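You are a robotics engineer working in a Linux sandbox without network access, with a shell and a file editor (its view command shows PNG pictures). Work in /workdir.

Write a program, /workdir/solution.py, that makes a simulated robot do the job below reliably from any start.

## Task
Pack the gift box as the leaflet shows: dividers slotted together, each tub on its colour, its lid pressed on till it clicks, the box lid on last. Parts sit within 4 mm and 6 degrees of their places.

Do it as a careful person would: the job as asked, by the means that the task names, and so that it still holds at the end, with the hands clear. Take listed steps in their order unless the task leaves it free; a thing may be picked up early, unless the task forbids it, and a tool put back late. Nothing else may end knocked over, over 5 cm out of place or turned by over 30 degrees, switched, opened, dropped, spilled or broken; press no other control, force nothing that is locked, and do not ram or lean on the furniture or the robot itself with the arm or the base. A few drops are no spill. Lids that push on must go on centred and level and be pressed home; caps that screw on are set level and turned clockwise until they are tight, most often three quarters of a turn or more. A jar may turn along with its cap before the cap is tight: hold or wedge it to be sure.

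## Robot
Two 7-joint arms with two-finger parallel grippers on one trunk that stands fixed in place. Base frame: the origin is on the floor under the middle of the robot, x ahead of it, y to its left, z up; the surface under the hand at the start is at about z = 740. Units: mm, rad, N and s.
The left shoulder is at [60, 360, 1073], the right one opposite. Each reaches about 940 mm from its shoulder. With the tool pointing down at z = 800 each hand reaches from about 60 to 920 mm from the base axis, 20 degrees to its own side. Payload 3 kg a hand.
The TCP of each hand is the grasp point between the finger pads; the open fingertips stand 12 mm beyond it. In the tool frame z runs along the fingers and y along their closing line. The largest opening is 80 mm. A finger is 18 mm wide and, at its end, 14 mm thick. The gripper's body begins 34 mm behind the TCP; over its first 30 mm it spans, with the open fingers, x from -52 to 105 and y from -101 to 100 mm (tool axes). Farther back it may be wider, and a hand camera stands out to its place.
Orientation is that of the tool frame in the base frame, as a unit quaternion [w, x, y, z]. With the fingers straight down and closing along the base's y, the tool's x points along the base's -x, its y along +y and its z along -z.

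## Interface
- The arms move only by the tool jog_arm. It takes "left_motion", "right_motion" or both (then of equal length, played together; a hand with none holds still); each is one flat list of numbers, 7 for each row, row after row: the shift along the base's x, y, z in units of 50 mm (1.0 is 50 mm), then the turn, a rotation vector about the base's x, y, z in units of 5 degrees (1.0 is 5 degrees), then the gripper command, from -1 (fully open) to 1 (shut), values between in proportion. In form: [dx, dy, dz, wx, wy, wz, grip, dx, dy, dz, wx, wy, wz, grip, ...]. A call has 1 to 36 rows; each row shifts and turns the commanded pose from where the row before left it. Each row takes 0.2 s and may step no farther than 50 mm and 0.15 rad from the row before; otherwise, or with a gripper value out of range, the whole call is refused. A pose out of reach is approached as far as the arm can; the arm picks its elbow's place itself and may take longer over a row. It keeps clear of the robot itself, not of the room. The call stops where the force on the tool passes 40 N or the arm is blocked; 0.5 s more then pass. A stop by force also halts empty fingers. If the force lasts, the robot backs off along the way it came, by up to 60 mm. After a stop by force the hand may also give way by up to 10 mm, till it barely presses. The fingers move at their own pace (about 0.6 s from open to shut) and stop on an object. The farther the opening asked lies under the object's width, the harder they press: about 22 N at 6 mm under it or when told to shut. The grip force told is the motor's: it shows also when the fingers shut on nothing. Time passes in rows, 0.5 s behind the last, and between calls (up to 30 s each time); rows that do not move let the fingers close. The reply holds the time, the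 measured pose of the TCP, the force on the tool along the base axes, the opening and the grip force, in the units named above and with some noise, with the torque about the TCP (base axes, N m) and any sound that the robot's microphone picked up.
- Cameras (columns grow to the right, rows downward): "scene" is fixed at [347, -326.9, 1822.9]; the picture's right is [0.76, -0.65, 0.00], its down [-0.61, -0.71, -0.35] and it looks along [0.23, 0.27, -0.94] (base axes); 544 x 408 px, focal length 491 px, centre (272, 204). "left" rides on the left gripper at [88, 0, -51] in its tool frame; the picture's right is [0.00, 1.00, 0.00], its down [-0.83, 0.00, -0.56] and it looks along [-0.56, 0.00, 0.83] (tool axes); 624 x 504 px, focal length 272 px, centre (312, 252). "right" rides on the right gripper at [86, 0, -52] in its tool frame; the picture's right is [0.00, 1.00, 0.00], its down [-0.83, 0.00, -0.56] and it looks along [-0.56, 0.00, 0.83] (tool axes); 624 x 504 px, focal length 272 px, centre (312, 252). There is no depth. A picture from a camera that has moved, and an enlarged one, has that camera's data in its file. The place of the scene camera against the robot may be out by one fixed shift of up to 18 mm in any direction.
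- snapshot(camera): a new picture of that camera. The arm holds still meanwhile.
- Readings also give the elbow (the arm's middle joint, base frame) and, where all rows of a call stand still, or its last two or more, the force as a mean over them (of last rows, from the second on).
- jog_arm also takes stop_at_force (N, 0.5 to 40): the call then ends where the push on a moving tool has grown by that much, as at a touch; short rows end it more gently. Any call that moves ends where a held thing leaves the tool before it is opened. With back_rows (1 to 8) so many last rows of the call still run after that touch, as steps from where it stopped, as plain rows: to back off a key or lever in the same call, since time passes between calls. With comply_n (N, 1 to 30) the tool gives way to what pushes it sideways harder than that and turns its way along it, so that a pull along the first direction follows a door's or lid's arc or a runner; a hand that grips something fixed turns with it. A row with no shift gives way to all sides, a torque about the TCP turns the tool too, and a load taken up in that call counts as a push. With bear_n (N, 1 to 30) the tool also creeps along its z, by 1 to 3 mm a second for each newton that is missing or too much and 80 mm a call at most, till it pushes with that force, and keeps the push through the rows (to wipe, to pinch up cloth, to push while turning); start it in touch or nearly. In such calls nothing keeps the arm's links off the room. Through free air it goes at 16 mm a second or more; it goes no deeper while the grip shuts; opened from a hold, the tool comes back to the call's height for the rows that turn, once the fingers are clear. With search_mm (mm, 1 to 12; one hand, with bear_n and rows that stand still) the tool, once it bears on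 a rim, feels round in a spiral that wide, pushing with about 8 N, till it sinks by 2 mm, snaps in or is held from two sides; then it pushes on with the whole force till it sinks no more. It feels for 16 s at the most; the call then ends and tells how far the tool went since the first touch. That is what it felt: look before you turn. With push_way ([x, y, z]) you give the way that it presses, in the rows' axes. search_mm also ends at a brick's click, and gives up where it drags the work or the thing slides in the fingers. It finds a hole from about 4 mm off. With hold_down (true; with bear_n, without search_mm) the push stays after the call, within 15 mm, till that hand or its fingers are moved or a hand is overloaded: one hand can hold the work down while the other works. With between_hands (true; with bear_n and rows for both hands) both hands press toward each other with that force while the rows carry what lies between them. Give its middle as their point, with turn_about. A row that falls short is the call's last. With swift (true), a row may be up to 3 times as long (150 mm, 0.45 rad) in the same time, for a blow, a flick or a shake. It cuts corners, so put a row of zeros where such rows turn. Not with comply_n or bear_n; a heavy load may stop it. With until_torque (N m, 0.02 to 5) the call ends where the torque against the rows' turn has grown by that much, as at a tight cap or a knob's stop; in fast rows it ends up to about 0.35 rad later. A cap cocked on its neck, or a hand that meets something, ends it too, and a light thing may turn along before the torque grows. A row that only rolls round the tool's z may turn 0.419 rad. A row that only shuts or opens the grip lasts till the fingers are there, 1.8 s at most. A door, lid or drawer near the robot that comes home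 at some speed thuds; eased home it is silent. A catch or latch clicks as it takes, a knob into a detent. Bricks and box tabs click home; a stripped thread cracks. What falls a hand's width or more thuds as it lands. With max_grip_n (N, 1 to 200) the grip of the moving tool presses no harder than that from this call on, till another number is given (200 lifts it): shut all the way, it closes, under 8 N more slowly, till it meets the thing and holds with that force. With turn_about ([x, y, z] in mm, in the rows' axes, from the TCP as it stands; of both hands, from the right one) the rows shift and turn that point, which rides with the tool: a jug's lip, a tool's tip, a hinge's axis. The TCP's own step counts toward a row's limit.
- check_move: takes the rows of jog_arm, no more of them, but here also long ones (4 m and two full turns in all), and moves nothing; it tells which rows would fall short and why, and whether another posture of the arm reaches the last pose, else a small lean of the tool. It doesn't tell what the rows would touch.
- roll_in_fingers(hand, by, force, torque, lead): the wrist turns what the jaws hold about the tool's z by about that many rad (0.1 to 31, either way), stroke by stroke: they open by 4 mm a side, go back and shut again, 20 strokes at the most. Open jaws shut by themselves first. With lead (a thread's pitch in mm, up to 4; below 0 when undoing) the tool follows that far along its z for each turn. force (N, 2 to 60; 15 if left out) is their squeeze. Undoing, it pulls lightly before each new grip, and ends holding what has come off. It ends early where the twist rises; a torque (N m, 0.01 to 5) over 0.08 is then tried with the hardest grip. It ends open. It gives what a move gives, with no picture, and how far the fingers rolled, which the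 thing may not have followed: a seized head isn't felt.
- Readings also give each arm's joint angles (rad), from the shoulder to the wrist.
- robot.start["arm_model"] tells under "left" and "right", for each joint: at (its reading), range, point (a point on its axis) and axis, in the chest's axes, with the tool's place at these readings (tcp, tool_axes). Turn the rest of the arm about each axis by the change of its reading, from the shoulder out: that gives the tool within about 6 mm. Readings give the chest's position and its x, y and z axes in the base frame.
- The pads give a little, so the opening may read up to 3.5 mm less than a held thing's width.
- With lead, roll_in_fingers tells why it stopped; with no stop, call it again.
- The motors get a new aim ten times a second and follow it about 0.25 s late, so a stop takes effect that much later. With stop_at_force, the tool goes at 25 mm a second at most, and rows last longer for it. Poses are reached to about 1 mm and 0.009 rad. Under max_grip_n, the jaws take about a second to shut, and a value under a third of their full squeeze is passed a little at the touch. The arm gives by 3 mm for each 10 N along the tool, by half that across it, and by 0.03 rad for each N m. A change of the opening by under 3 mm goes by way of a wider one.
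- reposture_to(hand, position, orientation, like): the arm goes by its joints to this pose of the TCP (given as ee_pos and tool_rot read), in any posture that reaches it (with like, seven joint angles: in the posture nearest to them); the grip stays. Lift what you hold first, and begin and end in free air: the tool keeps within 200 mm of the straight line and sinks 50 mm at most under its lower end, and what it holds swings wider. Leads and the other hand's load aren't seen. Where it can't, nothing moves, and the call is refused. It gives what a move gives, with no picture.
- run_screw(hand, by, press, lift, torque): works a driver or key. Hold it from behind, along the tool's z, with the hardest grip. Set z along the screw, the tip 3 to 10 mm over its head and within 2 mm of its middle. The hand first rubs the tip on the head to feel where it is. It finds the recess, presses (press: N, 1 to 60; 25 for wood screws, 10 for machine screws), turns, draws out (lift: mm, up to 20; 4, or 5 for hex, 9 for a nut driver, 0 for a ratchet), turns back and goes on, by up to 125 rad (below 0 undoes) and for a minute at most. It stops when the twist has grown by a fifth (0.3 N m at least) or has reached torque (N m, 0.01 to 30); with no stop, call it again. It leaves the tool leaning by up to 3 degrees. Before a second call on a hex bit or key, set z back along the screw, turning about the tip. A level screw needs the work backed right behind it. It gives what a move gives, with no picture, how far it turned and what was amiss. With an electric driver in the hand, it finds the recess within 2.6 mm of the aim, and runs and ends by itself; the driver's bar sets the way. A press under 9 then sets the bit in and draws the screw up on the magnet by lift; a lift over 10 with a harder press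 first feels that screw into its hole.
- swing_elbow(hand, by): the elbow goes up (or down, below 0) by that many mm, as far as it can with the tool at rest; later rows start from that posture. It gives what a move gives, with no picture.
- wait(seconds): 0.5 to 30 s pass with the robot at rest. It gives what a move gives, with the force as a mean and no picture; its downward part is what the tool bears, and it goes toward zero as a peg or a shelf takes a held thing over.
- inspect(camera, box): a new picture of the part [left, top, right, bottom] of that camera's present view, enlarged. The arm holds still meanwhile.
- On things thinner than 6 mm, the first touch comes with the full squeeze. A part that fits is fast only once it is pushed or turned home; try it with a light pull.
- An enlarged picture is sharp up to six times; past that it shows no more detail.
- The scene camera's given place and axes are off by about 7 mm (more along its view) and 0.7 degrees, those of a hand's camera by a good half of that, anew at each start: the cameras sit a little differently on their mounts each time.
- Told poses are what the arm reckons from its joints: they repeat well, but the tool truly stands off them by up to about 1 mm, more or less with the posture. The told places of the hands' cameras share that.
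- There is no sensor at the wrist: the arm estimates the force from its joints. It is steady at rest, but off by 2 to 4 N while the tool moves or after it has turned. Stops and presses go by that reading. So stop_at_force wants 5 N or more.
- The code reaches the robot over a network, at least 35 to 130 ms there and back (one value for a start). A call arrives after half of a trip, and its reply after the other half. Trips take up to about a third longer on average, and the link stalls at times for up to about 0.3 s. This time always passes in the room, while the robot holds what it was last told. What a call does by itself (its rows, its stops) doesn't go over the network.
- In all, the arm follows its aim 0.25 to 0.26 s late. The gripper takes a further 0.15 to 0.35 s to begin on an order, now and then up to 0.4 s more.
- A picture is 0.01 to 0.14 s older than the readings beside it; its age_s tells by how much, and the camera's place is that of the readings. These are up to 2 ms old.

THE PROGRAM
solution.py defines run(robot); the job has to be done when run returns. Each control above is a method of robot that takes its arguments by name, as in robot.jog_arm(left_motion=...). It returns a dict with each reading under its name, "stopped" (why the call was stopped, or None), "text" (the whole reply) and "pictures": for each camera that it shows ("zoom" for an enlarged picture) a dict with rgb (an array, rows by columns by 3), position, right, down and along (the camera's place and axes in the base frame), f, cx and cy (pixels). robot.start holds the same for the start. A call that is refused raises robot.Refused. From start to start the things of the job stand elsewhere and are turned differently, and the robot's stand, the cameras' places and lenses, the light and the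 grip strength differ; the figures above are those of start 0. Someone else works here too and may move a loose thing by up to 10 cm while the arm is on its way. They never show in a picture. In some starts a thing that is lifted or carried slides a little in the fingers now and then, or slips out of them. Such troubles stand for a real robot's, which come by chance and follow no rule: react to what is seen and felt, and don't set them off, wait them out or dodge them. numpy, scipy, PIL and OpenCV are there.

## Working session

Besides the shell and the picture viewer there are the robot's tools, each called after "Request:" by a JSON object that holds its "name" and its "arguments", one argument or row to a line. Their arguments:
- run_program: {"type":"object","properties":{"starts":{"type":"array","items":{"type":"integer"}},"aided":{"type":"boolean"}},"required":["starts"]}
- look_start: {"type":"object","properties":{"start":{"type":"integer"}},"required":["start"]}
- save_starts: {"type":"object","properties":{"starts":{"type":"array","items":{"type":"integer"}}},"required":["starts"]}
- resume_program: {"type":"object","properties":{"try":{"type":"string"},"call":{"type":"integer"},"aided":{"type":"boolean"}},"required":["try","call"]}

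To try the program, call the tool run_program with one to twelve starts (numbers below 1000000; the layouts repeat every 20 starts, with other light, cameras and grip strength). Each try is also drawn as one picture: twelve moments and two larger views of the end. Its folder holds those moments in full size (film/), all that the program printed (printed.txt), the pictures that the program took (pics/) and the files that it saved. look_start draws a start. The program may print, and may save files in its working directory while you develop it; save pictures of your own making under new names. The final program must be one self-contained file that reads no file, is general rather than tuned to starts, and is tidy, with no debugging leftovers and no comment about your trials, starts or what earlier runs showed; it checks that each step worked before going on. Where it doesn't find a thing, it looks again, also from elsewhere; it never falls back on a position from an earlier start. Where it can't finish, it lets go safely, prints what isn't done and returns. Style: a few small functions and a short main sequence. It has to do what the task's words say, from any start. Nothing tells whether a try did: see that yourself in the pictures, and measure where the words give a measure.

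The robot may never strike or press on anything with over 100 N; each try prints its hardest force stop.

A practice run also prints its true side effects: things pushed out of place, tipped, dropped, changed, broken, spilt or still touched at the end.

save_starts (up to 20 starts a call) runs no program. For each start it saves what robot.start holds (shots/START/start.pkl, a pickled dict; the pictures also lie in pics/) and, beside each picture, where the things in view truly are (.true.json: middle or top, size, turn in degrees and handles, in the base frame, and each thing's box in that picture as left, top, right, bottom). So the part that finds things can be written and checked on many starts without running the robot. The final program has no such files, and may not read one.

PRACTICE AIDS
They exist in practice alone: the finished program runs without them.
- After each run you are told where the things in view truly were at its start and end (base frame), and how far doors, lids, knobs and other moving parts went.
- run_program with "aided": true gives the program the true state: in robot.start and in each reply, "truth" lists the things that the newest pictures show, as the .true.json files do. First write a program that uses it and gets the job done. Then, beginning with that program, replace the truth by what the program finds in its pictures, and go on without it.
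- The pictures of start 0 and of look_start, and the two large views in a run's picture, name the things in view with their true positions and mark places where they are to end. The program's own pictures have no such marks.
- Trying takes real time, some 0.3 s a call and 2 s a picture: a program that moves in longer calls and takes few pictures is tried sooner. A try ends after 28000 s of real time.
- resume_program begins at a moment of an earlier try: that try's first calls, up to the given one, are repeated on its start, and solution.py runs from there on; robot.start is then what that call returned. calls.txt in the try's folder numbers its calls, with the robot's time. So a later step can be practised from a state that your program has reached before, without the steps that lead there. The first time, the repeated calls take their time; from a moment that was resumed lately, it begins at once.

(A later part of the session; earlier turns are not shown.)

View /workdir/view/s0.png

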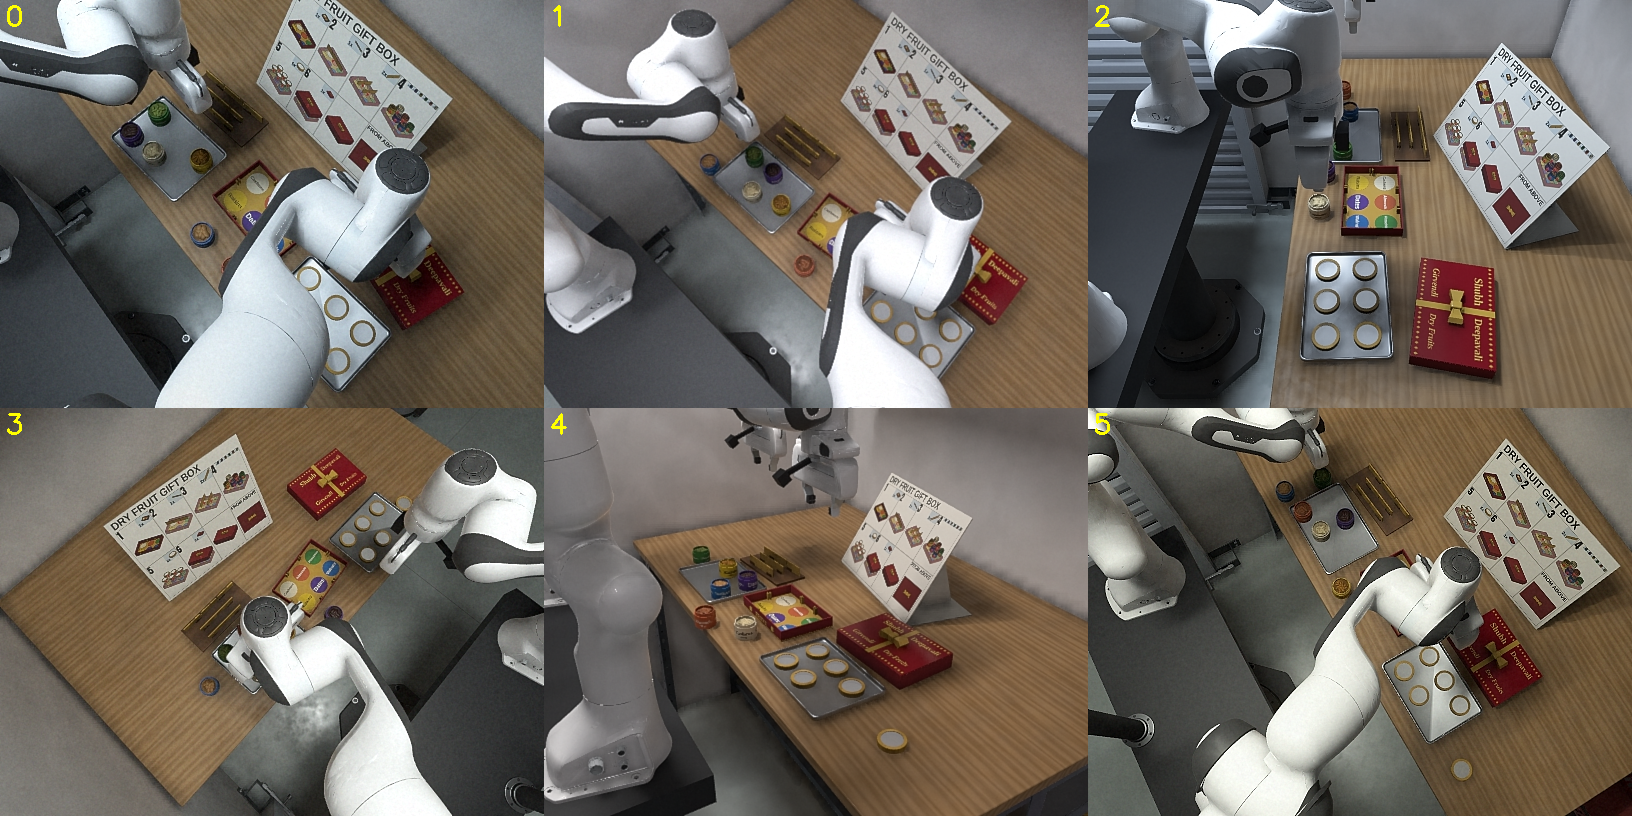

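View /workdir/view/s6.png

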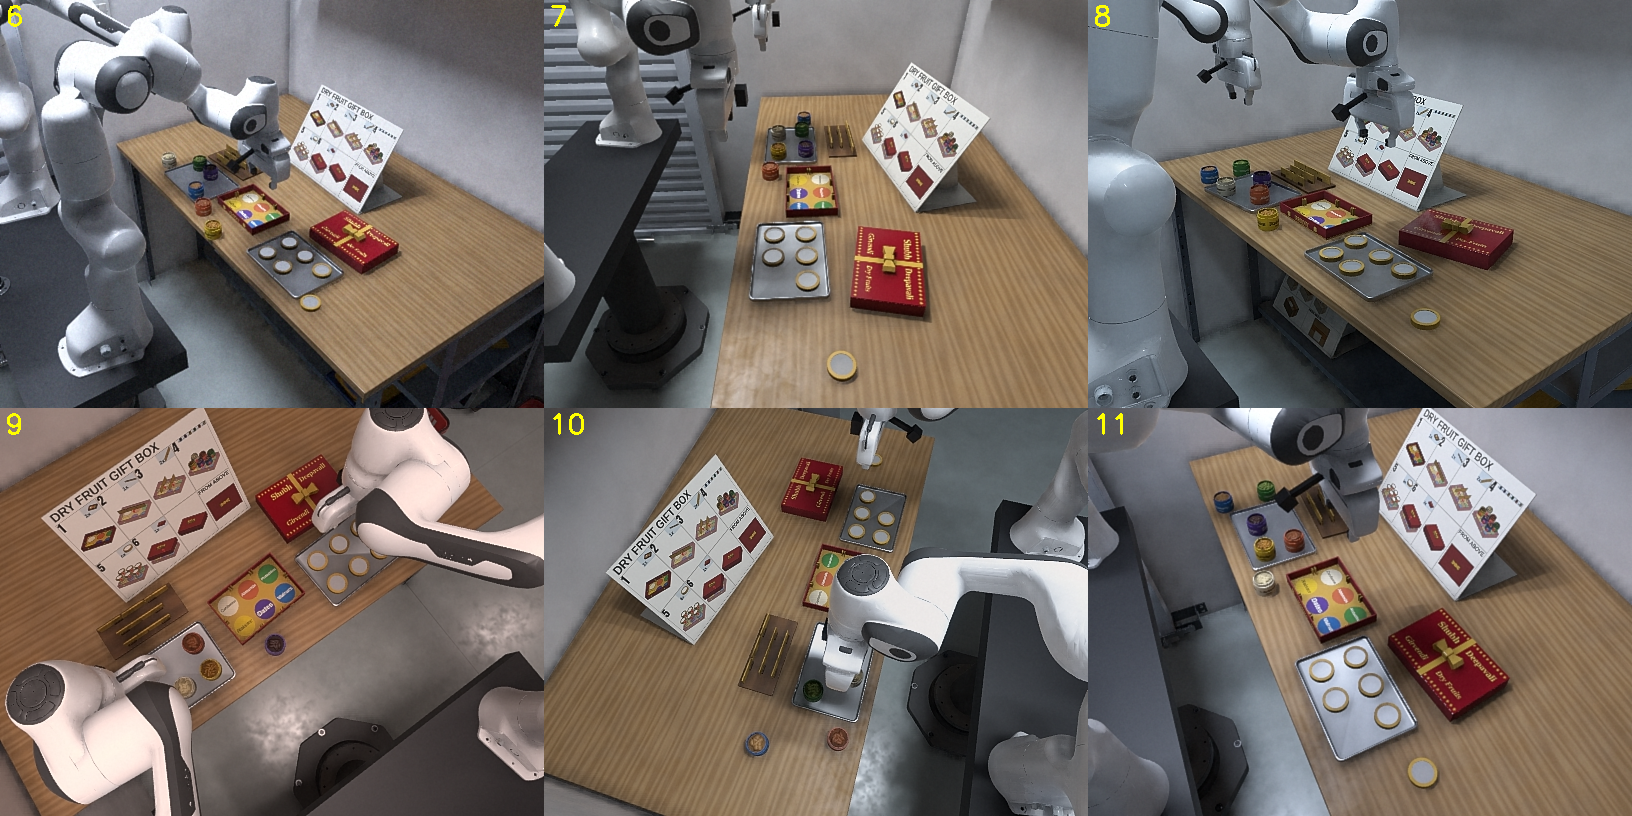

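View /workdir/view/s12.png

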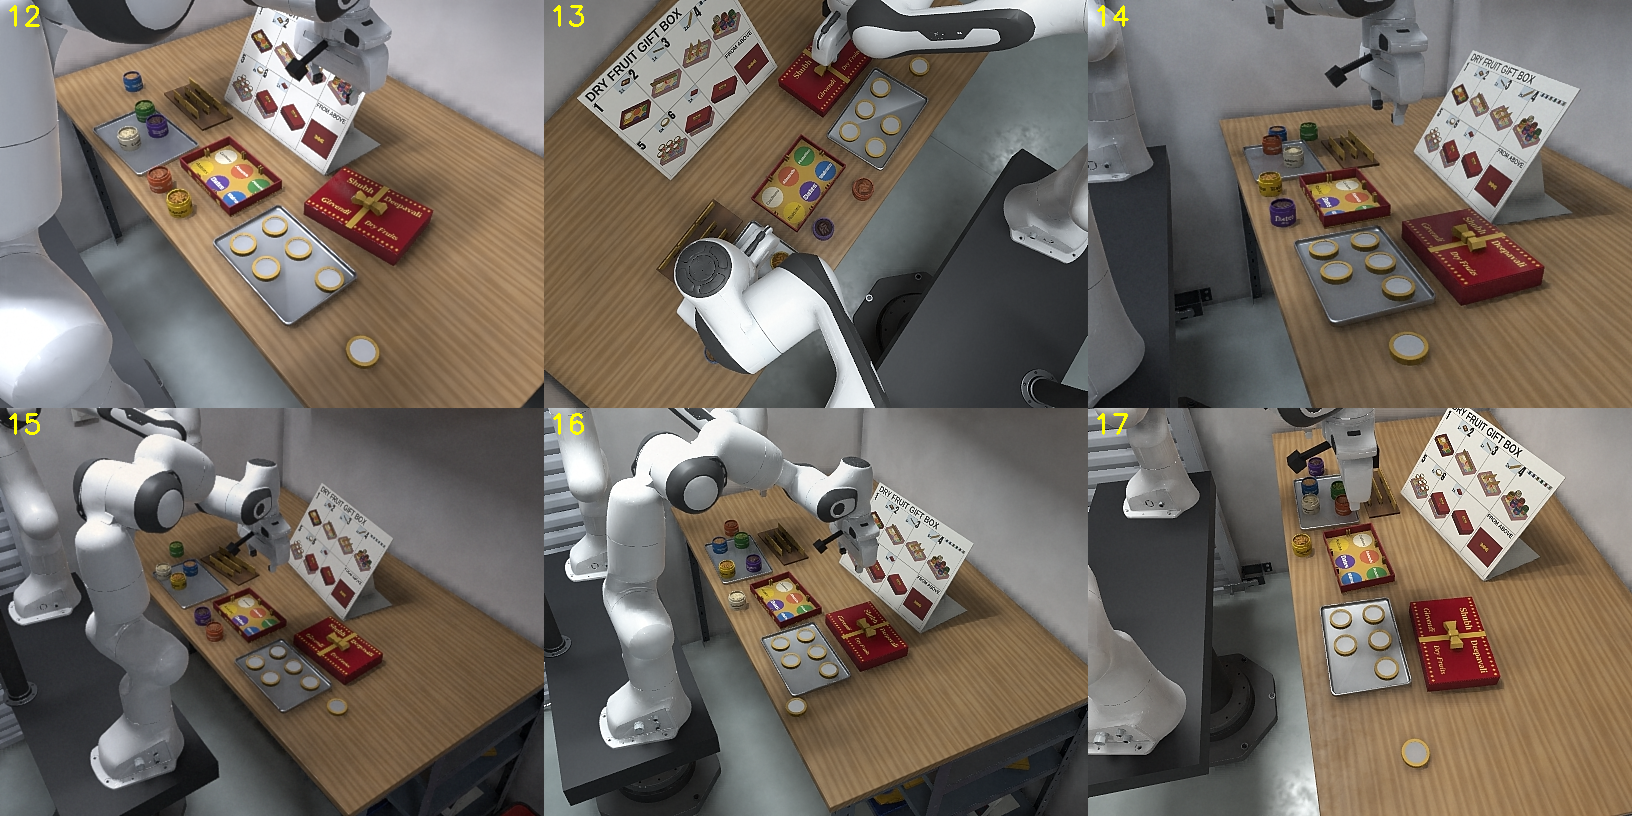

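```bash
cd /workdir; cat > dev/base.py <<'E'
import numpy as np, pickle, time
from scipy.spatial.transform import Rotation as Rot
DOWN=np.diag([-1.,1,-1])
def qR(q): return Rot.from_quat([q[1],q[2],q[3],q[0]]).as_matrix()
def ori(yaw=0,pitch=0,roll=0):
    return Rot.from_euler('z',yaw,degrees=True).as_matrix()@Rot.from_euler('y',pitch,degrees=True).as_matrix()@Rot.from_euler('x',roll,degrees=True).as_matrix()@DOWN
class B:
    def __init__(s,robot):
        s.r=robot; s.last=robot.start; s.g={'left':-1,'right':-1}; s.n=0
    def pose(s,h): return np.array(s.last[h+'_ee_pos']),qR(s.last[h+'_tool_rot'])
    def move(s,h,p=None,R=None,g=None,step=45,hold=0,**kw):
        p0,R0=s.pose(h)
        p=p0 if p is None else np.array(p,float); R=R0 if R is None else R
        if g is not None: s.g[h]=g
        d=p-p0; w=Rot.from_matrix(R@R0.T).as_rotvec()
        n=int(max(1,np.ceil(np.linalg.norm(d)/step),np.ceil(np.linalg.norm(w)/0.14)))
        rows=[list(d/n/50)+list(np.degrees(w)/n/5)+[s.g[h]]]*n+[[0]*6+[s.g[h]]]*hold
        for i in range(0,len(rows),36):
            s.last=s.r.jog_arm(**{h+'_motion':[float(x) for r in rows[i:i+36] for x in r]},**kw)
            if s.last['stopped']: break
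        print(h,'->',np.round(p,1),'got',s.last[h+'_ee_pos'],'F',s.last[h+'_contact_force'],'w',s.last[h+'_gripper_width'],s.last['stopped'],'t',s.last['t'],list(s.last.get('pictures',{})))
        return s.last
E
cat dev/base.py > solution.py; cat >> solution.py <<'E'
def run(robot):
    b=B(robot)
    print(robot.start.get('truth'))
    b.move('right',[500,-400,1000])
    r=b.move('left',[650,10,980],ori(0,-35))
    print(r['text']); print(r.keys())
    r=robot.snapshot(camera='left'); print(r['text'])
    for box in ([150,80,312,210],[312,80,474,210],[150,200,312,330],[312,200,474,330]):
        r=robot.inspect(camera='left',box=box)
    print(r['text'],{k:(v if k!='rgb' else v.shape) for k,v in r['pictures']['zoom'].items()})
    b.move('left',[610,-20,880],ori(0,0))
    robot.snapshot(camera='left')
    b.move('left',[690,260,860],ori(0,0))
    robot.snapshot(camera='left')
    b.move('left',[500,300,880],ori(0,0))
    robot.snapshot(camera='left')
    b.move('right',[720,-320,880],ori(0,0))
    robot.snapshot(camera='right')
    b.move('right',[520,-300,850],ori(0,0))
    robot.snapshot(camera='right')
E
```

```text
(no output)
```

Request:
{"name": "run_program", "arguments": {
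  "starts": [0],
  "aided": true
}}

```text
start 0: the program ran to its end; ended at 16 s after 17 calls; force stops 0; side effects: none; picture: runs/002_start0/film.png
truly, at the start (base frame, mm): gift box middle [578.0, -20.0, 755.0], turned -90.0 degrees; long divider middle [714.0, 265.0, 761.0], turned -84.0 degrees; short divider middle [680.0, 262.0, 761.0], turned -84.0 degrees; short divider middle [646.0, 259.0, 761.0], turned -84.0 degrees; cashew tub middle [466.0, 260.0, 765.0], turned -85.0 degrees; almond tub middle [437.0, -82.0, 761.0], turned 24.0 degrees; pistachio tub middle [539.0, 343.0, 765.0], turned -45.0 degrees; raisin tub middle [541.0, 172.0, 765.0], turned -76.0 degrees; date tub middle [454.0, 338.0, 765.0], turned -99.0 degrees; walnut tub middle [433.0, 25.0, 761.0], turned 58.0 degrees; gift box lid middle [728.0, -320.0, 767.0], turned -100.0 degrees; tub lid middle [553.0, -203.0, 750.0], turned 68.0 degrees; tub lid middle [557.0, -289.0, 750.0], turned 95.0 degrees; tub lid middle [563.0, -365.0, 750.0], turned 95.0 degrees; tub lid middle [477.0, -295.0, 750.0], turned 95.0 degrees; tub lid middle [483.0, -371.0, 750.0], turned 95.0 degrees
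truly, at the end (base frame, mm): gift box middle [578.0, -20.0, 755.0], turned -90.0 degrees; long divider middle [714.0, 265.0, 761.0], turned -84.0 degrees; short divider middle [680.0, 262.0, 761.0], turned -84.0 degrees; short divider middle [646.0, 259.0, 761.0], turned -84.0 degrees; cashew tub middle [466.0, 260.0, 765.0], turned -85.0 degrees; almond tub middle [437.0, -82.0, 761.0], turned 24.0 degrees; pistachio tub middle [539.0, 343.0, 765.0], turned -45.0 degrees; raisin tub middle [541.0, 172.0, 765.0], turned -76.0 degrees; date tub middle [454.0, 338.0, 765.0], turned -99.0 degrees; walnut tub middle [433.0, 25.0, 761.0], turned 58.0 degrees; gift box lid middle [728.0, -320.0, 767.0], turned -100.0 degrees; tub lid middle [553.0, -203.0, 750.0], turned 68.0 degrees; tub lid middle [557.0, -289.0, 750.0], turned 95.0 degrees; tub lid middle [563.0, -365.0, 750.0], turned 95.0 degrees; tub lid middle [456.0, -209.0, 750.0], turned -99.0 degrees; tub lid middle [477.0, -295.0, 750.0], turned 95.0 degrees
 'foot_top_z': [744.0, 755.0]}, {'name': 'tub lid', 'centre': [477.0, -295.0, 750.0], 'size': [54.0, 54.0, 11.0], 'yaw': 95.0, 'tilt': 0, 'foot_top_z': [744.0, 755.0]}, {'name': 'tub lid', 'centre': [483.0, -371.0, 750.0], 'size': [54.0, 54.0, 11.0], 'yaw': 95.0, 'tilt': 0, 'foot_top_z': [744.0, 755.0]}]
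right -> [ 500. -400. 1000.] got [499.0, -400.3, 999.6] F [1.1, -0.7, -1.4] w 79.9 None t 1.6 []
left -> [650.  10. 980.] got [649.5, 9.8, 980.3] F [-1.6, 0.8, -0.3] w 79.9 None t 3.3 []
t: 3.3
left_ee_pos: [649.5, 9.8, 980.3]
left_tool_rot: [0.3, 0.001, 0.954, 0.003]
left_contact_force: [-1.6, 0.8, -0.3]
left_torque: [-0.1, -0.16, -0.16]
left_gripper_width: 79.9
left_gripper_force: 0.0
left_joint angles: [0.513, 0.358, 0.024, 1.972, -0.869, 0.408, 1.274]
left_elbow: [223.0, 265.7, 1339.9]
right_ee_pos: [499.1, -400.0, 1000.1]
right_tool_rot: [0.0, 0.0, 1.0, 0.0]
right_contact_force: [1.8, -0.9, 0.8]
right_torque: [0.15, 0.14, 0.0]
right_gripper_width: 79.9
right_gripper_force: 0.1
right_joint angles: [-0.028, -0.222, -0.065, 2.517, -0.019, 0.846, -0.077]
right_elbow: [69.9, -366.1, 1398.9]
left joints allow a turn about the tool's z of: [5.061, -2.094]
chest position: [-0.2, 0.2, 1072.9]
chest axes: [[1.0, 0.0, 0.0002], [0.0, 1.0, -0.0002], [-0.0002, 0.0002, 1.0]]
dict_keys(['stopped', 'text', 't', 'left_ee_pos', 'left_tool_rot', 'left_contact_force', 'left_torque', 'left_gripper_width', 'left_gripper_force', 'left_joint angles', 'left_elbow', 'right_ee_pos', 'right_tool_rot', 'right_contact_force', 'right_torque', 'right_gripper_width', 'right_gripper_force', 'right_joint angles', 'right_elbow', "left joints allow a turn about the tool's z of", 'chest position', 'chest axes', 'truth', 'pictures'])
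taken
3.85 times; it has an f, cx and cy of its own {'position': array([548.2,   9.5, 970.6]), 'right': array([0.0041, 1.    , 0.0036]), 'down': array([ 0.353 , -0.0048,  0.9357]), 'along': array([ 0.9357, -0.0025, -0.353 ]), 'f': 1047.4, 'cx': 0.0, 'cy': 201.9, 'age_s': 0.032, 'rgb': (504, 624, 3)}
left -> [610. -20. 880.] got [610.8, -20.5, 880.4] F [-0.5, 0.8, 2.2] w 79.9 None t 5.8 []
left -> [690. 260. 860.] got [689.4, 261.2, 859.5] F [0.5, -0.5, 0.8] w 79.9 None t 8.1 []
left -> [500. 300. 880.] got [500.0, 300.0, 879.6] F [-0.6, 0.8, 0.9] w 79.9 None t 10.1 []
right -> [ 720. -320.  880.] got [720.1, -321.3, 880.2] F [-1.0, -0.4, -0.5] w 79.9 None t 12.9 []
right -> [ 520. -300.  850.] got [520.7, -298.7, 849.9] F [-0.7, 0.2, 0.6] w 79.9 None t 15.5 []
```

```bash
cd /workdir; ls -R runs/002_start0; cat runs/002_start0/calls.txt
```

```text
runs/002_start0:
calls.txt
film
film.png
pics
printed.txt
solution.py

runs/002_start0/film:
00_0s.png
01_0s.png
02_6s.png
03_6s.png
04_6s.png
05_6s.png
06_13s.png
07_13s.png
08_13s.png
09_13s.png
10_16s.png
11_16s.png

runs/002_start0/pics:
000_left.json
000_left.png
000_right.json
000_right.png
000_scene.json
000_scene.png
003_left.json
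003_left.png
004_zoom.json
004_zoom.png
005_zoom.json
005_zoom.png
006_zoom.json
006_zoom.png
007_zoom.json
007_zoom.png
010_left.json
010_left.png
012_left.json
012_left.png
014_left.json
014_left.png
017_right.json
017_right.png
019_right.json
019_right.png
1 1.6 s jog_arm
2 3.3 s jog_arm
3 3.4 s snapshot
4 3.6 s inspect
5 3.8 s inspect
6 4.0 s inspect
7 4.1 s inspect
8 5.8 s jog_arm
9 6.0 s snapshot
10 8.1 s jog_arm
11 8.2 s snapshot
12 10.1 s jog_arm
13 10.3 s snapshot
14 12.9 s jog_arm
15 13.1 s snapshot
16 15.5 s jog_arm
17 15.6 s snapshot
```

View /workdir/runs/002_start0/film.png

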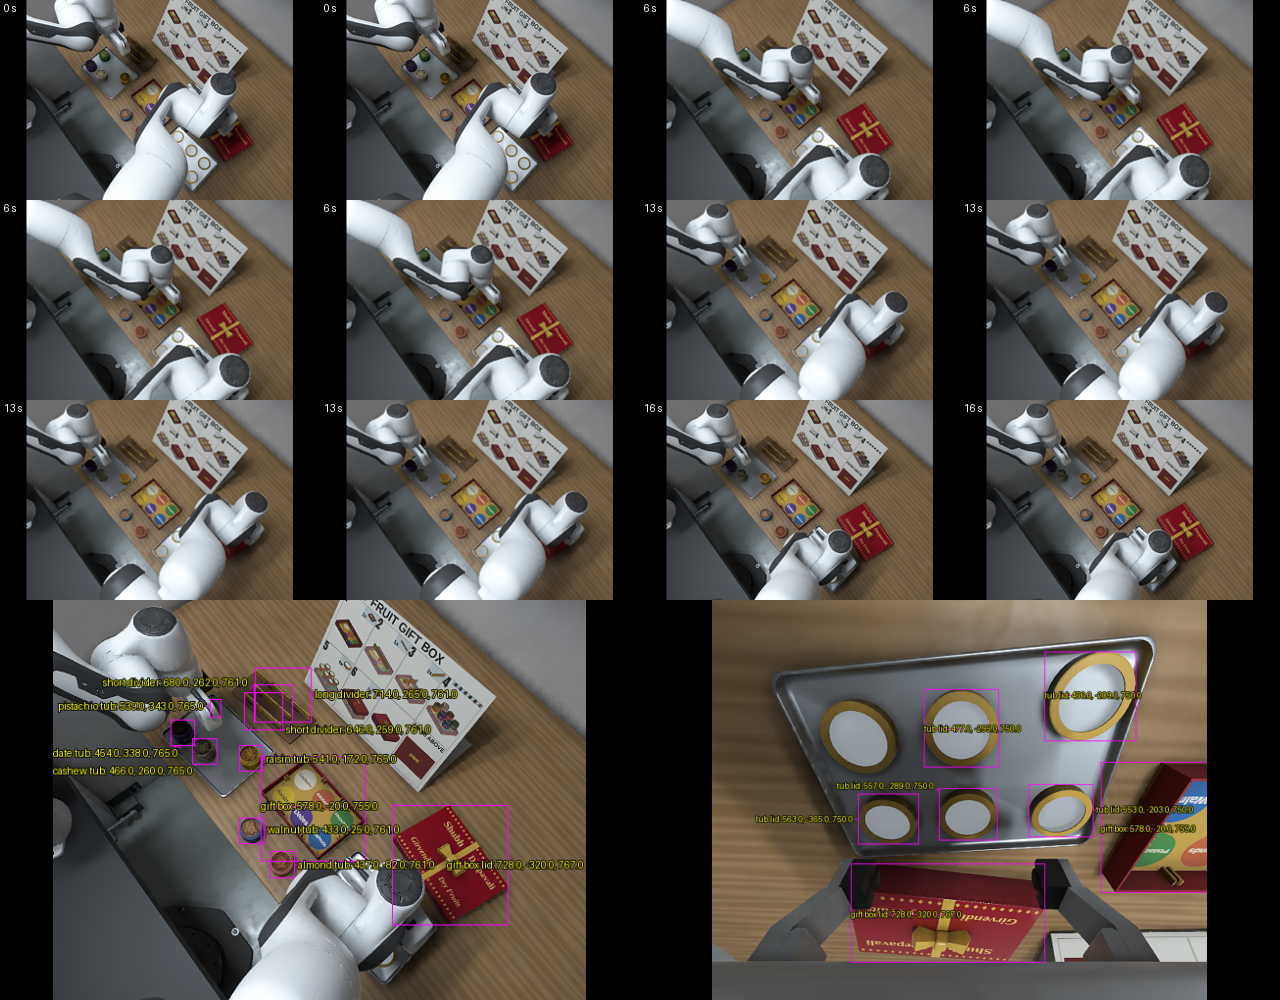

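```bash
cd /workdir; cat > dev/m.py <<'E'
import sys,cv2,numpy as np
# usage: m.py out cols scale [r] files
out=sys.argv[1]; cols=int(sys.argv[2]); sc=float(sys.argv[3]); fs=sys.argv[4:]
rot=False
if fs[0]=='r': rot=True; fs=fs[1:]
ims=[]
for f in fs:
    im=cv2.imread(f)
    if rot: im=im[::-1,::-1].copy()
    im=cv2.resize(im,None,fx=sc,fy=sc,interpolation=cv2.INTER_CUBIC if sc>1 else cv2.INTER_AREA)
    cv2.putText(im,f.split('/')[-1][:-4],(3,14),0,0.5,(0,255,255),1)
    ims.append(im)
H=max(i.shape[0] for i in ims);W=max(i.shape[1] for i in ims)
ims=[cv2.copyMakeBorder(i,0,H-i.shape[0],0,W-i.shape[1],0) for i in ims]
while len(ims)%cols: ims.append(ims[0]*0)
cv2.imwrite('/workdir/view/'+out+'.png',np.vstack([np.hstack(ims[i:i+cols]) for i in range(0,len(ims),cols)]))
E
cd runs/002_start0/pics; python3 /workdir/dev/m.py a 2 1.2 r 007_zoom.png 006_zoom.png 005_zoom.png 004_zoom.png;  python3 /workdir/dev/m.py b 3 1 r 003_left.png 010_left.png 012_left.png 014_left.png 017_right.png 019_right.png
```

```text
(no output)
```

View /workdir/view/a.png

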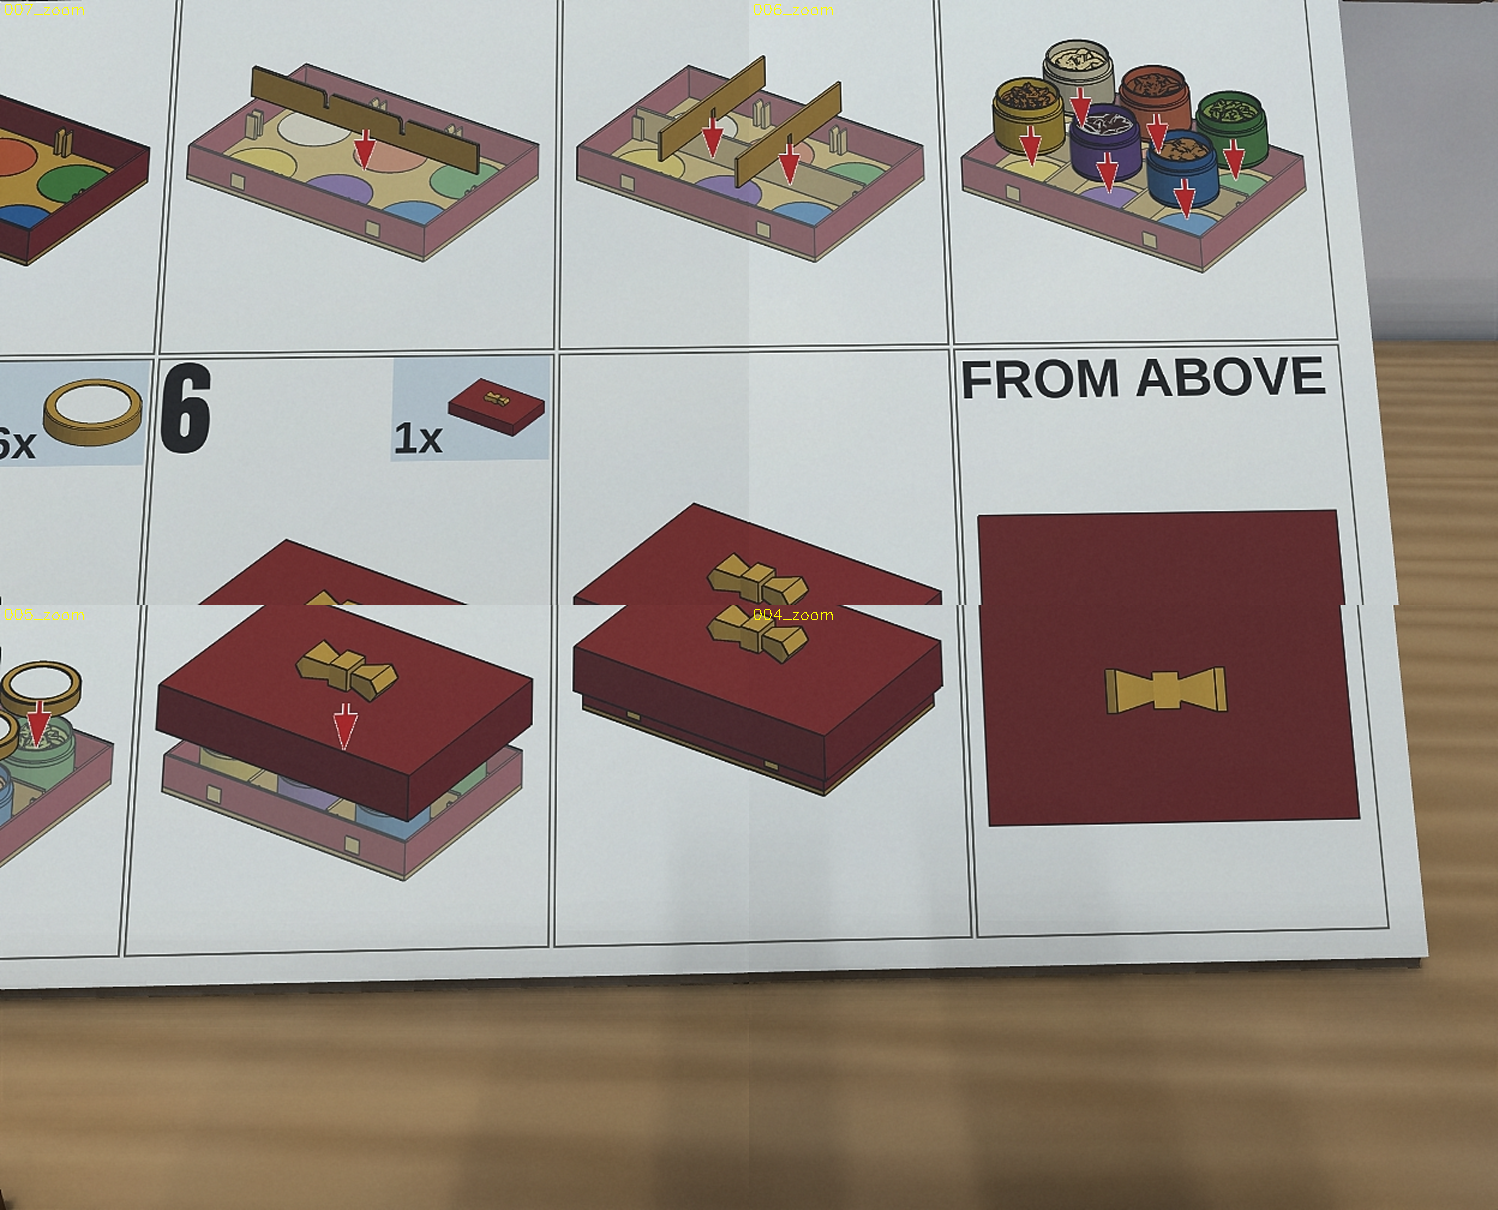

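View /workdir/view/b.png

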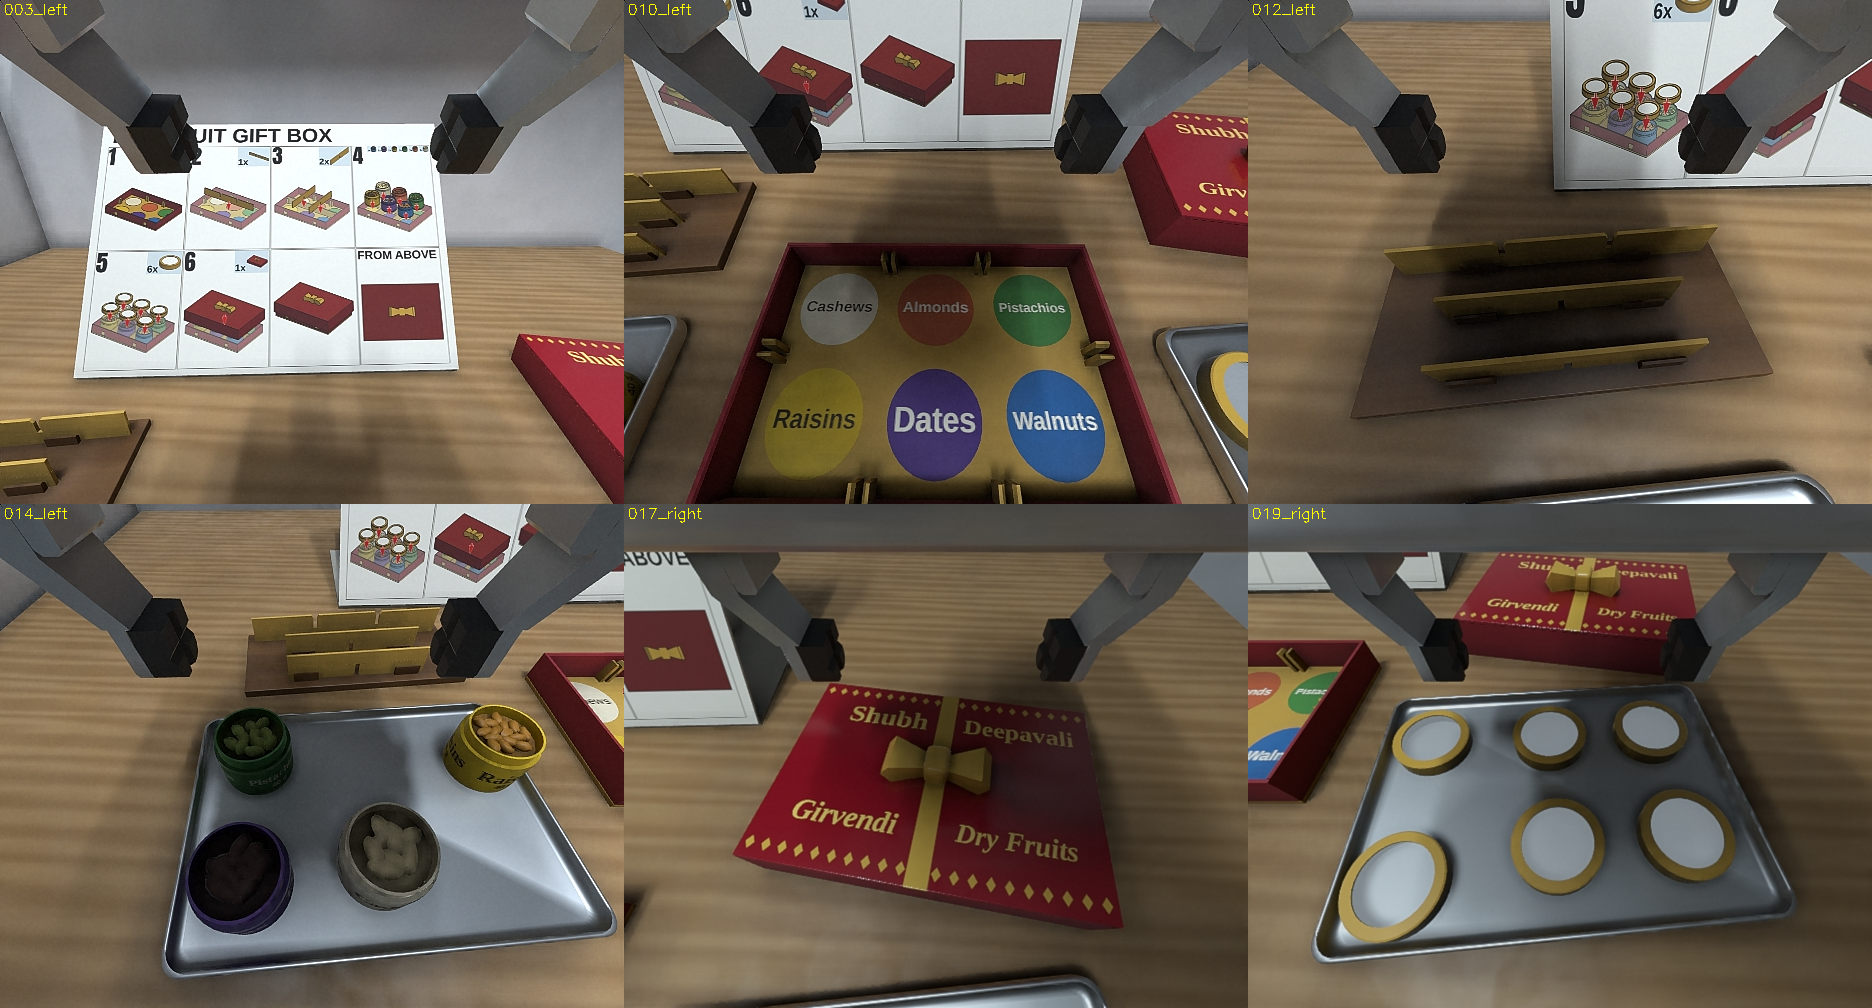

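```bash
cd /workdir; cat >> dev/base.py <<'E'
def proj(c,P):
    d=np.asarray(P,float)-c['position']; z=d@c['along']
    return np.stack([c['cx']+c['f']*(d@c['right'])/z,c['cy']+c['f']*(d@c['down'])/z],-1)
def zoom(robot,h,c,P,k):
    u,v=proj(c,P); w,hh=624/k,504/k
    l=int(np.clip(u-w/2,0,624-w)); t=int(np.clip(v-hh/2,0,504-hh))
    return robot.inspect(camera=h,box=[l,t,int(l+w),int(t+hh)])['pictures']['zoom']
E
cat dev/base.py > solution.py; cat >> solution.py <<'E'
def run(robot):
    b=B(robot); P={}
    def snap(h,name):
        r=robot.snapshot(camera=h); c=r['pictures'][h]; c['tcp']=r[h+'_ee_pos']; c['q']=r[h+'_tool_rot']; P[name]=c; return c
    def zm(h,c,pt,k,name):
        z=zoom(robot,h,c,pt,k); z['tcp']=c['tcp']; z['q']=c['q']; P[name]=z
    b.move('right',[500,-400,1000])
    for i,(p,yaw,pi) in enumerate([([560,-20,900],0,0),([600,-20,900],0,25),([578,-40,900],60,10),([578,0,900],-60,10),([578,0,920],-90,0)]):
        b.move('left',p,ori(yaw,pi),hold=2)
        c=snap('left',f'box{i}')
        zm('left',c,[578,-20,743],1.6,f'box{i}z')
        if i==1:
            zm('left',c,[578+62,14,760],6,'guide_top')
            zm('left',c,[578,80,760],6,'guide_side')
    b.move('left',[520,-20,830],ori(0,-30),hold=2)
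    c=snap('left','boxlow')
    zm('left',c,[578+62,14,760],6,'guide_front')
    zm('left',c,[578,80,760],6,'guide_side2')
    b.move('left',[560,100,900],ori(0,0))
    b.move('left',[660,260,850],ori(0,-15),hold=2)
    c=snap('left','rack')
    zm('left',c,[680,262,761],2,'rackz')
    zm('left',c,[646,259,755],6,'rackz2')
    zm('left',c,[714,231,770],6,'rackz3')
    b.move('left',[680,200,870],ori(90,0),hold=2)
    c=snap('left','rack_end')
    zm('left',c,[680,230,761],3,'rack_endz')
    b.move('left',[400,260,900],ori(0,0))
    b.move('left',[380,240,830],ori(0,-35),hold=2)
    c=snap('left','tubs')
    zm('left',c,[466,260,765],3.5,'tubz')
    b.move('right',[620,-320,850],ori(0,-25),hold=2)
    c=snap('right','blid')
    zm('right',c,[728,-320,785],4,'bowz')
    b.move('right',[740,-320,900],ori(0,25),hold=2)
    c=snap('right','blid2')
    zm('right',c,[728,-320,785],4,'bowz2')
    b.move('right',[400,-300,900],ori(0,0))
    b.move('right',[390,-300,810],ori(0,-25),hold=2)
    c=snap('right','lids')
    zm('right',c,[477,-295,750],4,'lidz')
    b.move('right',[400,-100,1000],ori(0,0),g=0.5,hold=3)
    b.move('left',[400,200,1000],ori(0,0))
    b.move('left',[400,60,950],ori(-90,-50),hold=2)
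    c=snap('left','fing')
    zm('left',c,[400,-100,1010],4,'fingz')
    pickle.dump(P,open('geo.pkl','wb'))
E
```

```text
(no output)
```

Request:
{"name": "run_program", "arguments": {
  "starts": [0],
  "aided": true
}}

```text
start 0: the program crashed; ended at 4 s after 3 calls; force stops 0; side effects: none; picture: runs/003_start0/film.png
truly, at the start (base frame, mm): gift box middle [578.0, -20.0, 755.0], turned -90.0 degrees; long divider middle [714.0, 265.0, 761.0], turned -84.0 degrees; short divider middle [680.0, 262.0, 761.0], turned -84.0 degrees; short divider middle [646.0, 259.0, 761.0], turned -84.0 degrees; cashew tub middle [466.0, 260.0, 765.0], turned -85.0 degrees; almond tub middle [437.0, -82.0, 761.0], turned 24.0 degrees; pistachio tub middle [539.0, 343.0, 765.0], turned -45.0 degrees; raisin tub middle [541.0, 172.0, 765.0], turned -76.0 degrees; date tub middle [454.0, 338.0, 765.0], turned -99.0 degrees; walnut tub middle [433.0, 25.0, 761.0], turned 58.0 degrees; gift box lid middle [728.0, -320.0, 767.0], turned -100.0 degrees; tub lid middle [553.0, -203.0, 750.0], turned 68.0 degrees; tub lid middle [557.0, -289.0, 750.0], turned 95.0 degrees; tub lid middle [563.0, -365.0, 750.0], turned 95.0 degrees; tub lid middle [477.0, -295.0, 750.0], turned 95.0 degrees; tub lid middle [483.0, -371.0, 750.0], turned 95.0 degrees
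truly, at the end (base frame, mm): gift box middle [578.0, -20.0, 755.0], turned -90.0 degrees; long divider middle [714.0, 265.0, 761.0], turned -84.0 degrees; short divider middle [680.0, 262.0, 761.0], turned -84.0 degrees; short divider middle [646.0, 259.0, 761.0], turned -84.0 degrees; cashew tub middle [466.0, 260.0, 765.0], turned -85.0 degrees; almond tub middle [437.0, -82.0, 761.0], turned 24.0 degrees; pistachio tub middle [539.0, 343.0, 765.0], turned -45.0 degrees; raisin tub middle [541.0, 172.0, 765.0], turned -76.0 degrees; date tub middle [454.0, 338.0, 765.0], turned -99.0 degrees; walnut tub middle [433.0, 25.0, 761.0], turned 58.0 degrees; gift box lid middle [728.0, -320.0, 767.0], turned -100.0 degrees; tub lid middle [553.0, -203.0, 750.0], turned 68.0 degrees; tub lid middle [557.0, -289.0, 750.0], turned 95.0 degrees; tub lid middle [563.0, -365.0, 750.0], turned 95.0 degrees; tub lid middle [456.0, -209.0, 750.0], turned -99.0 degrees; tub lid middle [477.0, -295.0, 750.0], turned 95.0 degrees
right -> [ 500. -400. 1000.] got [499.0, -400.3, 999.6] F [1.1, -0.7, -1.4] w 79.9 None t 1.6 []
left -> [560. -20. 900.] got [559.8, -20.0, 899.6] F [-0.6, 1.0, 2.2] w 79.9 None t 3.9 []
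Traceback (most recent call last):
  File "solution.py", line 39, in run
    c=snap('left',f'box{i}')
  File "solution.py", line 33, in snap
    r=robot.snapshot(camera=h); c=r['pictures'][h]; c['tcp']=r[h+'_ee_pos']; c['q']=r[h+'_tool_rot']; P[name]=c; return c
                                                             ~^^^^^^^^^^^^^
KeyError: 'left_ee_pos'
```

```bash
cd /workdir; sed -i "s/c\['tcp'\]=r\[h+'_ee_pos'\]; c\['q'\]=r\[h+'_tool_rot'\]/c['tcp']=b.last[h+'_ee_pos']; c['q']=b.last[h+'_tool_rot']; c['keys']=list(r)/" solution.py
```

```text
(no output)
```

Request:
{"name": "run_program", "arguments": {
  "starts": [0]
}}

```text
start 0: the program ran to its end; ended at 57 s after 50 calls; force stops 0; side effects: none; picture: runs/004_start0/film.png
truly, at the start (base frame, mm): gift box middle [578.0, -20.0, 755.0], turned -90.0 degrees; long divider middle [714.0, 265.0, 761.0], turned -84.0 degrees; short divider middle [680.0, 262.0, 761.0], turned -84.0 degrees; short divider middle [646.0, 259.0, 761.0], turned -84.0 degrees; cashew tub middle [466.0, 260.0, 765.0], turned -85.0 degrees; almond tub middle [437.0, -82.0, 761.0], turned 24.0 degrees; pistachio tub middle [539.0, 343.0, 765.0], turned -45.0 degrees; raisin tub middle [541.0, 172.0, 765.0], turned -76.0 degrees; date tub middle [454.0, 338.0, 765.0], turned -99.0 degrees; walnut tub middle [433.0, 25.0, 761.0], turned 58.0 degrees; gift box lid middle [728.0, -320.0, 767.0], turned -100.0 degrees; tub lid middle [553.0, -203.0, 750.0], turned 68.0 degrees; tub lid middle [557.0, -289.0, 750.0], turned 95.0 degrees; tub lid middle [563.0, -365.0, 750.0], turned 95.0 degrees; tub lid middle [477.0, -295.0, 750.0], turned 95.0 degrees; tub lid middle [483.0, -371.0, 750.0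], turned 95.0 degrees
truly, at the end (base frame, mm): gift box middle [578.0, -20.0, 755.0], turned -90.0 degrees; long divider middle [714.0, 265.0, 761.0], turned -84.0 degrees; short divider middle [680.0, 262.0, 761.0], turned -84.0 degrees; short divider middle [646.0, 259.0, 761.0], turned -84.0 degrees; cashew tub middle [466.0, 260.0, 765.0], turned -85.0 degrees; almond tub middle [437.0, -82.0, 761.0], turned 24.0 degrees; pistachio tub middle [539.0, 343.0, 765.0], turned -45.0 degrees; raisin tub middle [541.0, 172.0, 765.0], turned -76.0 degrees; walnut tub middle [433.0, 25.0, 761.0], turned 58.0 degrees; gift box lid middle [728.0, -320.0, 767.0], turned -100.0 degrees; tub lid middle [553.0, -203.0, 750.0], turned 68.0 degrees; tub lid middle [557.0, -289.0, 750.0], turned 95.0 degrees; tub lid middle [563.0, -365.0, 750.0], turned 95.0 degrees; tub lid middle [456.0, -209.0, 750.0], turned -99.0 degrees; tub lid middle [477.0, -295.0, 750.0], turned 95.0 degrees; tub lid middle [483.0, -371.0, 750.0], turned 95.0 degrees
right -> [ 500. -400. 1000.] got [499.0, -400.3, 999.6] F [1.1, -0.7, -1.4] w 79.9 None t 1.6 []
left -> [560. -20. 900.] got [559.8, -20.0, 899.6] F [-0.6, 1.0, 2.2] w 79.9 None t 3.9 []
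left -> [600. -20. 900.] got [600.3, -20.0, 899.8] F [-1.4, 0.1, 2.6] w 79.9 None t 6.1 []
left -> [578. -40. 900.] got [578.1, -39.9, 900.6] F [-0.7, 2.2, 2.7] w 79.9 None t 9.4 []
left -> [578.   0. 900.] got [577.4, 0.5, 900.2] F [-1.8, 1.3, 1.2] w 79.9 None t 13.8 []
left -> [578.   0. 920.] got [578.2, -0.3, 920.2] F [-1.9, 1.9, -0.7] w 79.9 None t 16.0 []
left -> [520. -20. 830.] got [519.8, -19.6, 829.8] F [0.2, 0.8, 1.0] w 79.9 None t 19.8 []
left -> [560. 100. 900.] got [560.0, 100.7, 900.1] F [-1.0, 1.0, 1.2] w 79.9 None t 21.9 []
left -> [660. 260. 850.] got [660.2, 260.3, 850.3] F [-0.8, 0.0, 1.2] w 79.9 None t 24.0 []
left -> [680. 200. 870.] got [679.4, 199.7, 869.1] F [-1.0, 0.2, 1.4] w 79.9 None t 28.1 []
left -> [400. 260. 900.] got [399.5, 259.7, 900.6] F [-2.0, 0.0, 0.6] w 79.9 None t 31.6 []
left -> [380. 240. 830.] got [380.1, 240.1, 830.2] F [-0.1, -0.1, 0.0] w 79.9 None t 36.0 []
right -> [ 620. -320.  850.] got [620.1, -320.2, 850.2] F [0.8, -0.7, 0.6] w 79.9 None t 38.4 []
right -> [ 740. -320.  900.] got [739.3, -319.8, 900.1] F [-0.9, -2.9, 0.0] w 79.9 None t 41.1 []
right -> [ 400. -300.  900.] got [400.6, -300.1, 899.5] F [-0.2, -0.4, 0.6] w 79.9 None t 44.0 []
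right -> [ 390. -300.  810.] got [389.3, -300.1, 810.8] F [0.3, 1.5, 0.3] w 79.9 None t 47.8 []
right -> [ 400. -100. 1000.] got [400.0, -99.8, 1000.0] F [-0.3, -1.6, -0.6] w 19.7 None t 51.1 []
left -> [ 400.  200. 1000.] got [400.1, 200.0, 1000.9] F [0.6, 0.4, 0.8] w 79.9 None t 53.2 []
left -> [400.  60. 950.] got [400.3, 59.7, 949.4] F [-0.8, 1.5, -0.9] w 79.9 None t 56.8 []
```

```bash
cd /workdir; ls . runs/004_start0; cat > dev/mp.py <<'E'
import sys,cv2,numpy as np,pickle
# usage: mp.py pkl out cols scale names
P=pickle.load(open(sys.argv[1],'rb')); out=sys.argv[2]; cols=int(sys.argv[3]); sc=float(sys.argv[4])
ims=[]
for f in sys.argv[5:]:
    im=P[f]['rgb'][::-1,::-1,::-1].copy()
    im=(255*(im/255.)**0.7).astype(np.uint8)
    im=cv2.resize(im,None,fx=sc,fy=sc,interpolation=cv2.INTER_CUBIC if sc>1 else cv2.INTER_AREA)
    cv2.putText(im,f,(3,14),0,0.5,(0,255,255),1)
    ims.append(im)
H=max(i.shape[0] for i in ims);W=max(i.shape[1] for i in ims)
ims=[cv2.copyMakeBorder(i,0,H-i.shape[0],0,W-i.shape[1],0) for i in ims]
while len(ims)%cols: ims.append(ims[0]*0)
cv2.imwrite('/workdir/view/'+out+'.png',np.vstack([np.hstack(ims[i:i+cols]) for i in range(0,len(ims),cols)]))
E
f=$(find . -name geo.pkl); echo $f; cp $f dev/geo.pkl; python3 dev/mp.py dev/geo.pkl a 3 1 guide_top guide_side guide_front guide_side2 rackz2 rackz3;  python3 dev/mp.py dev/geo.pkl b 3 1 rack_endz tubz bowz bowz2 lidz fingz
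```

```text
.:
dev
pics
runs
shots
solution.py
start0
view

runs/004_start0:
calls.txt
film
film.png
geo.pkl
pics
printed.txt
solution.py
./runs/004_start0/geo.pkl
```

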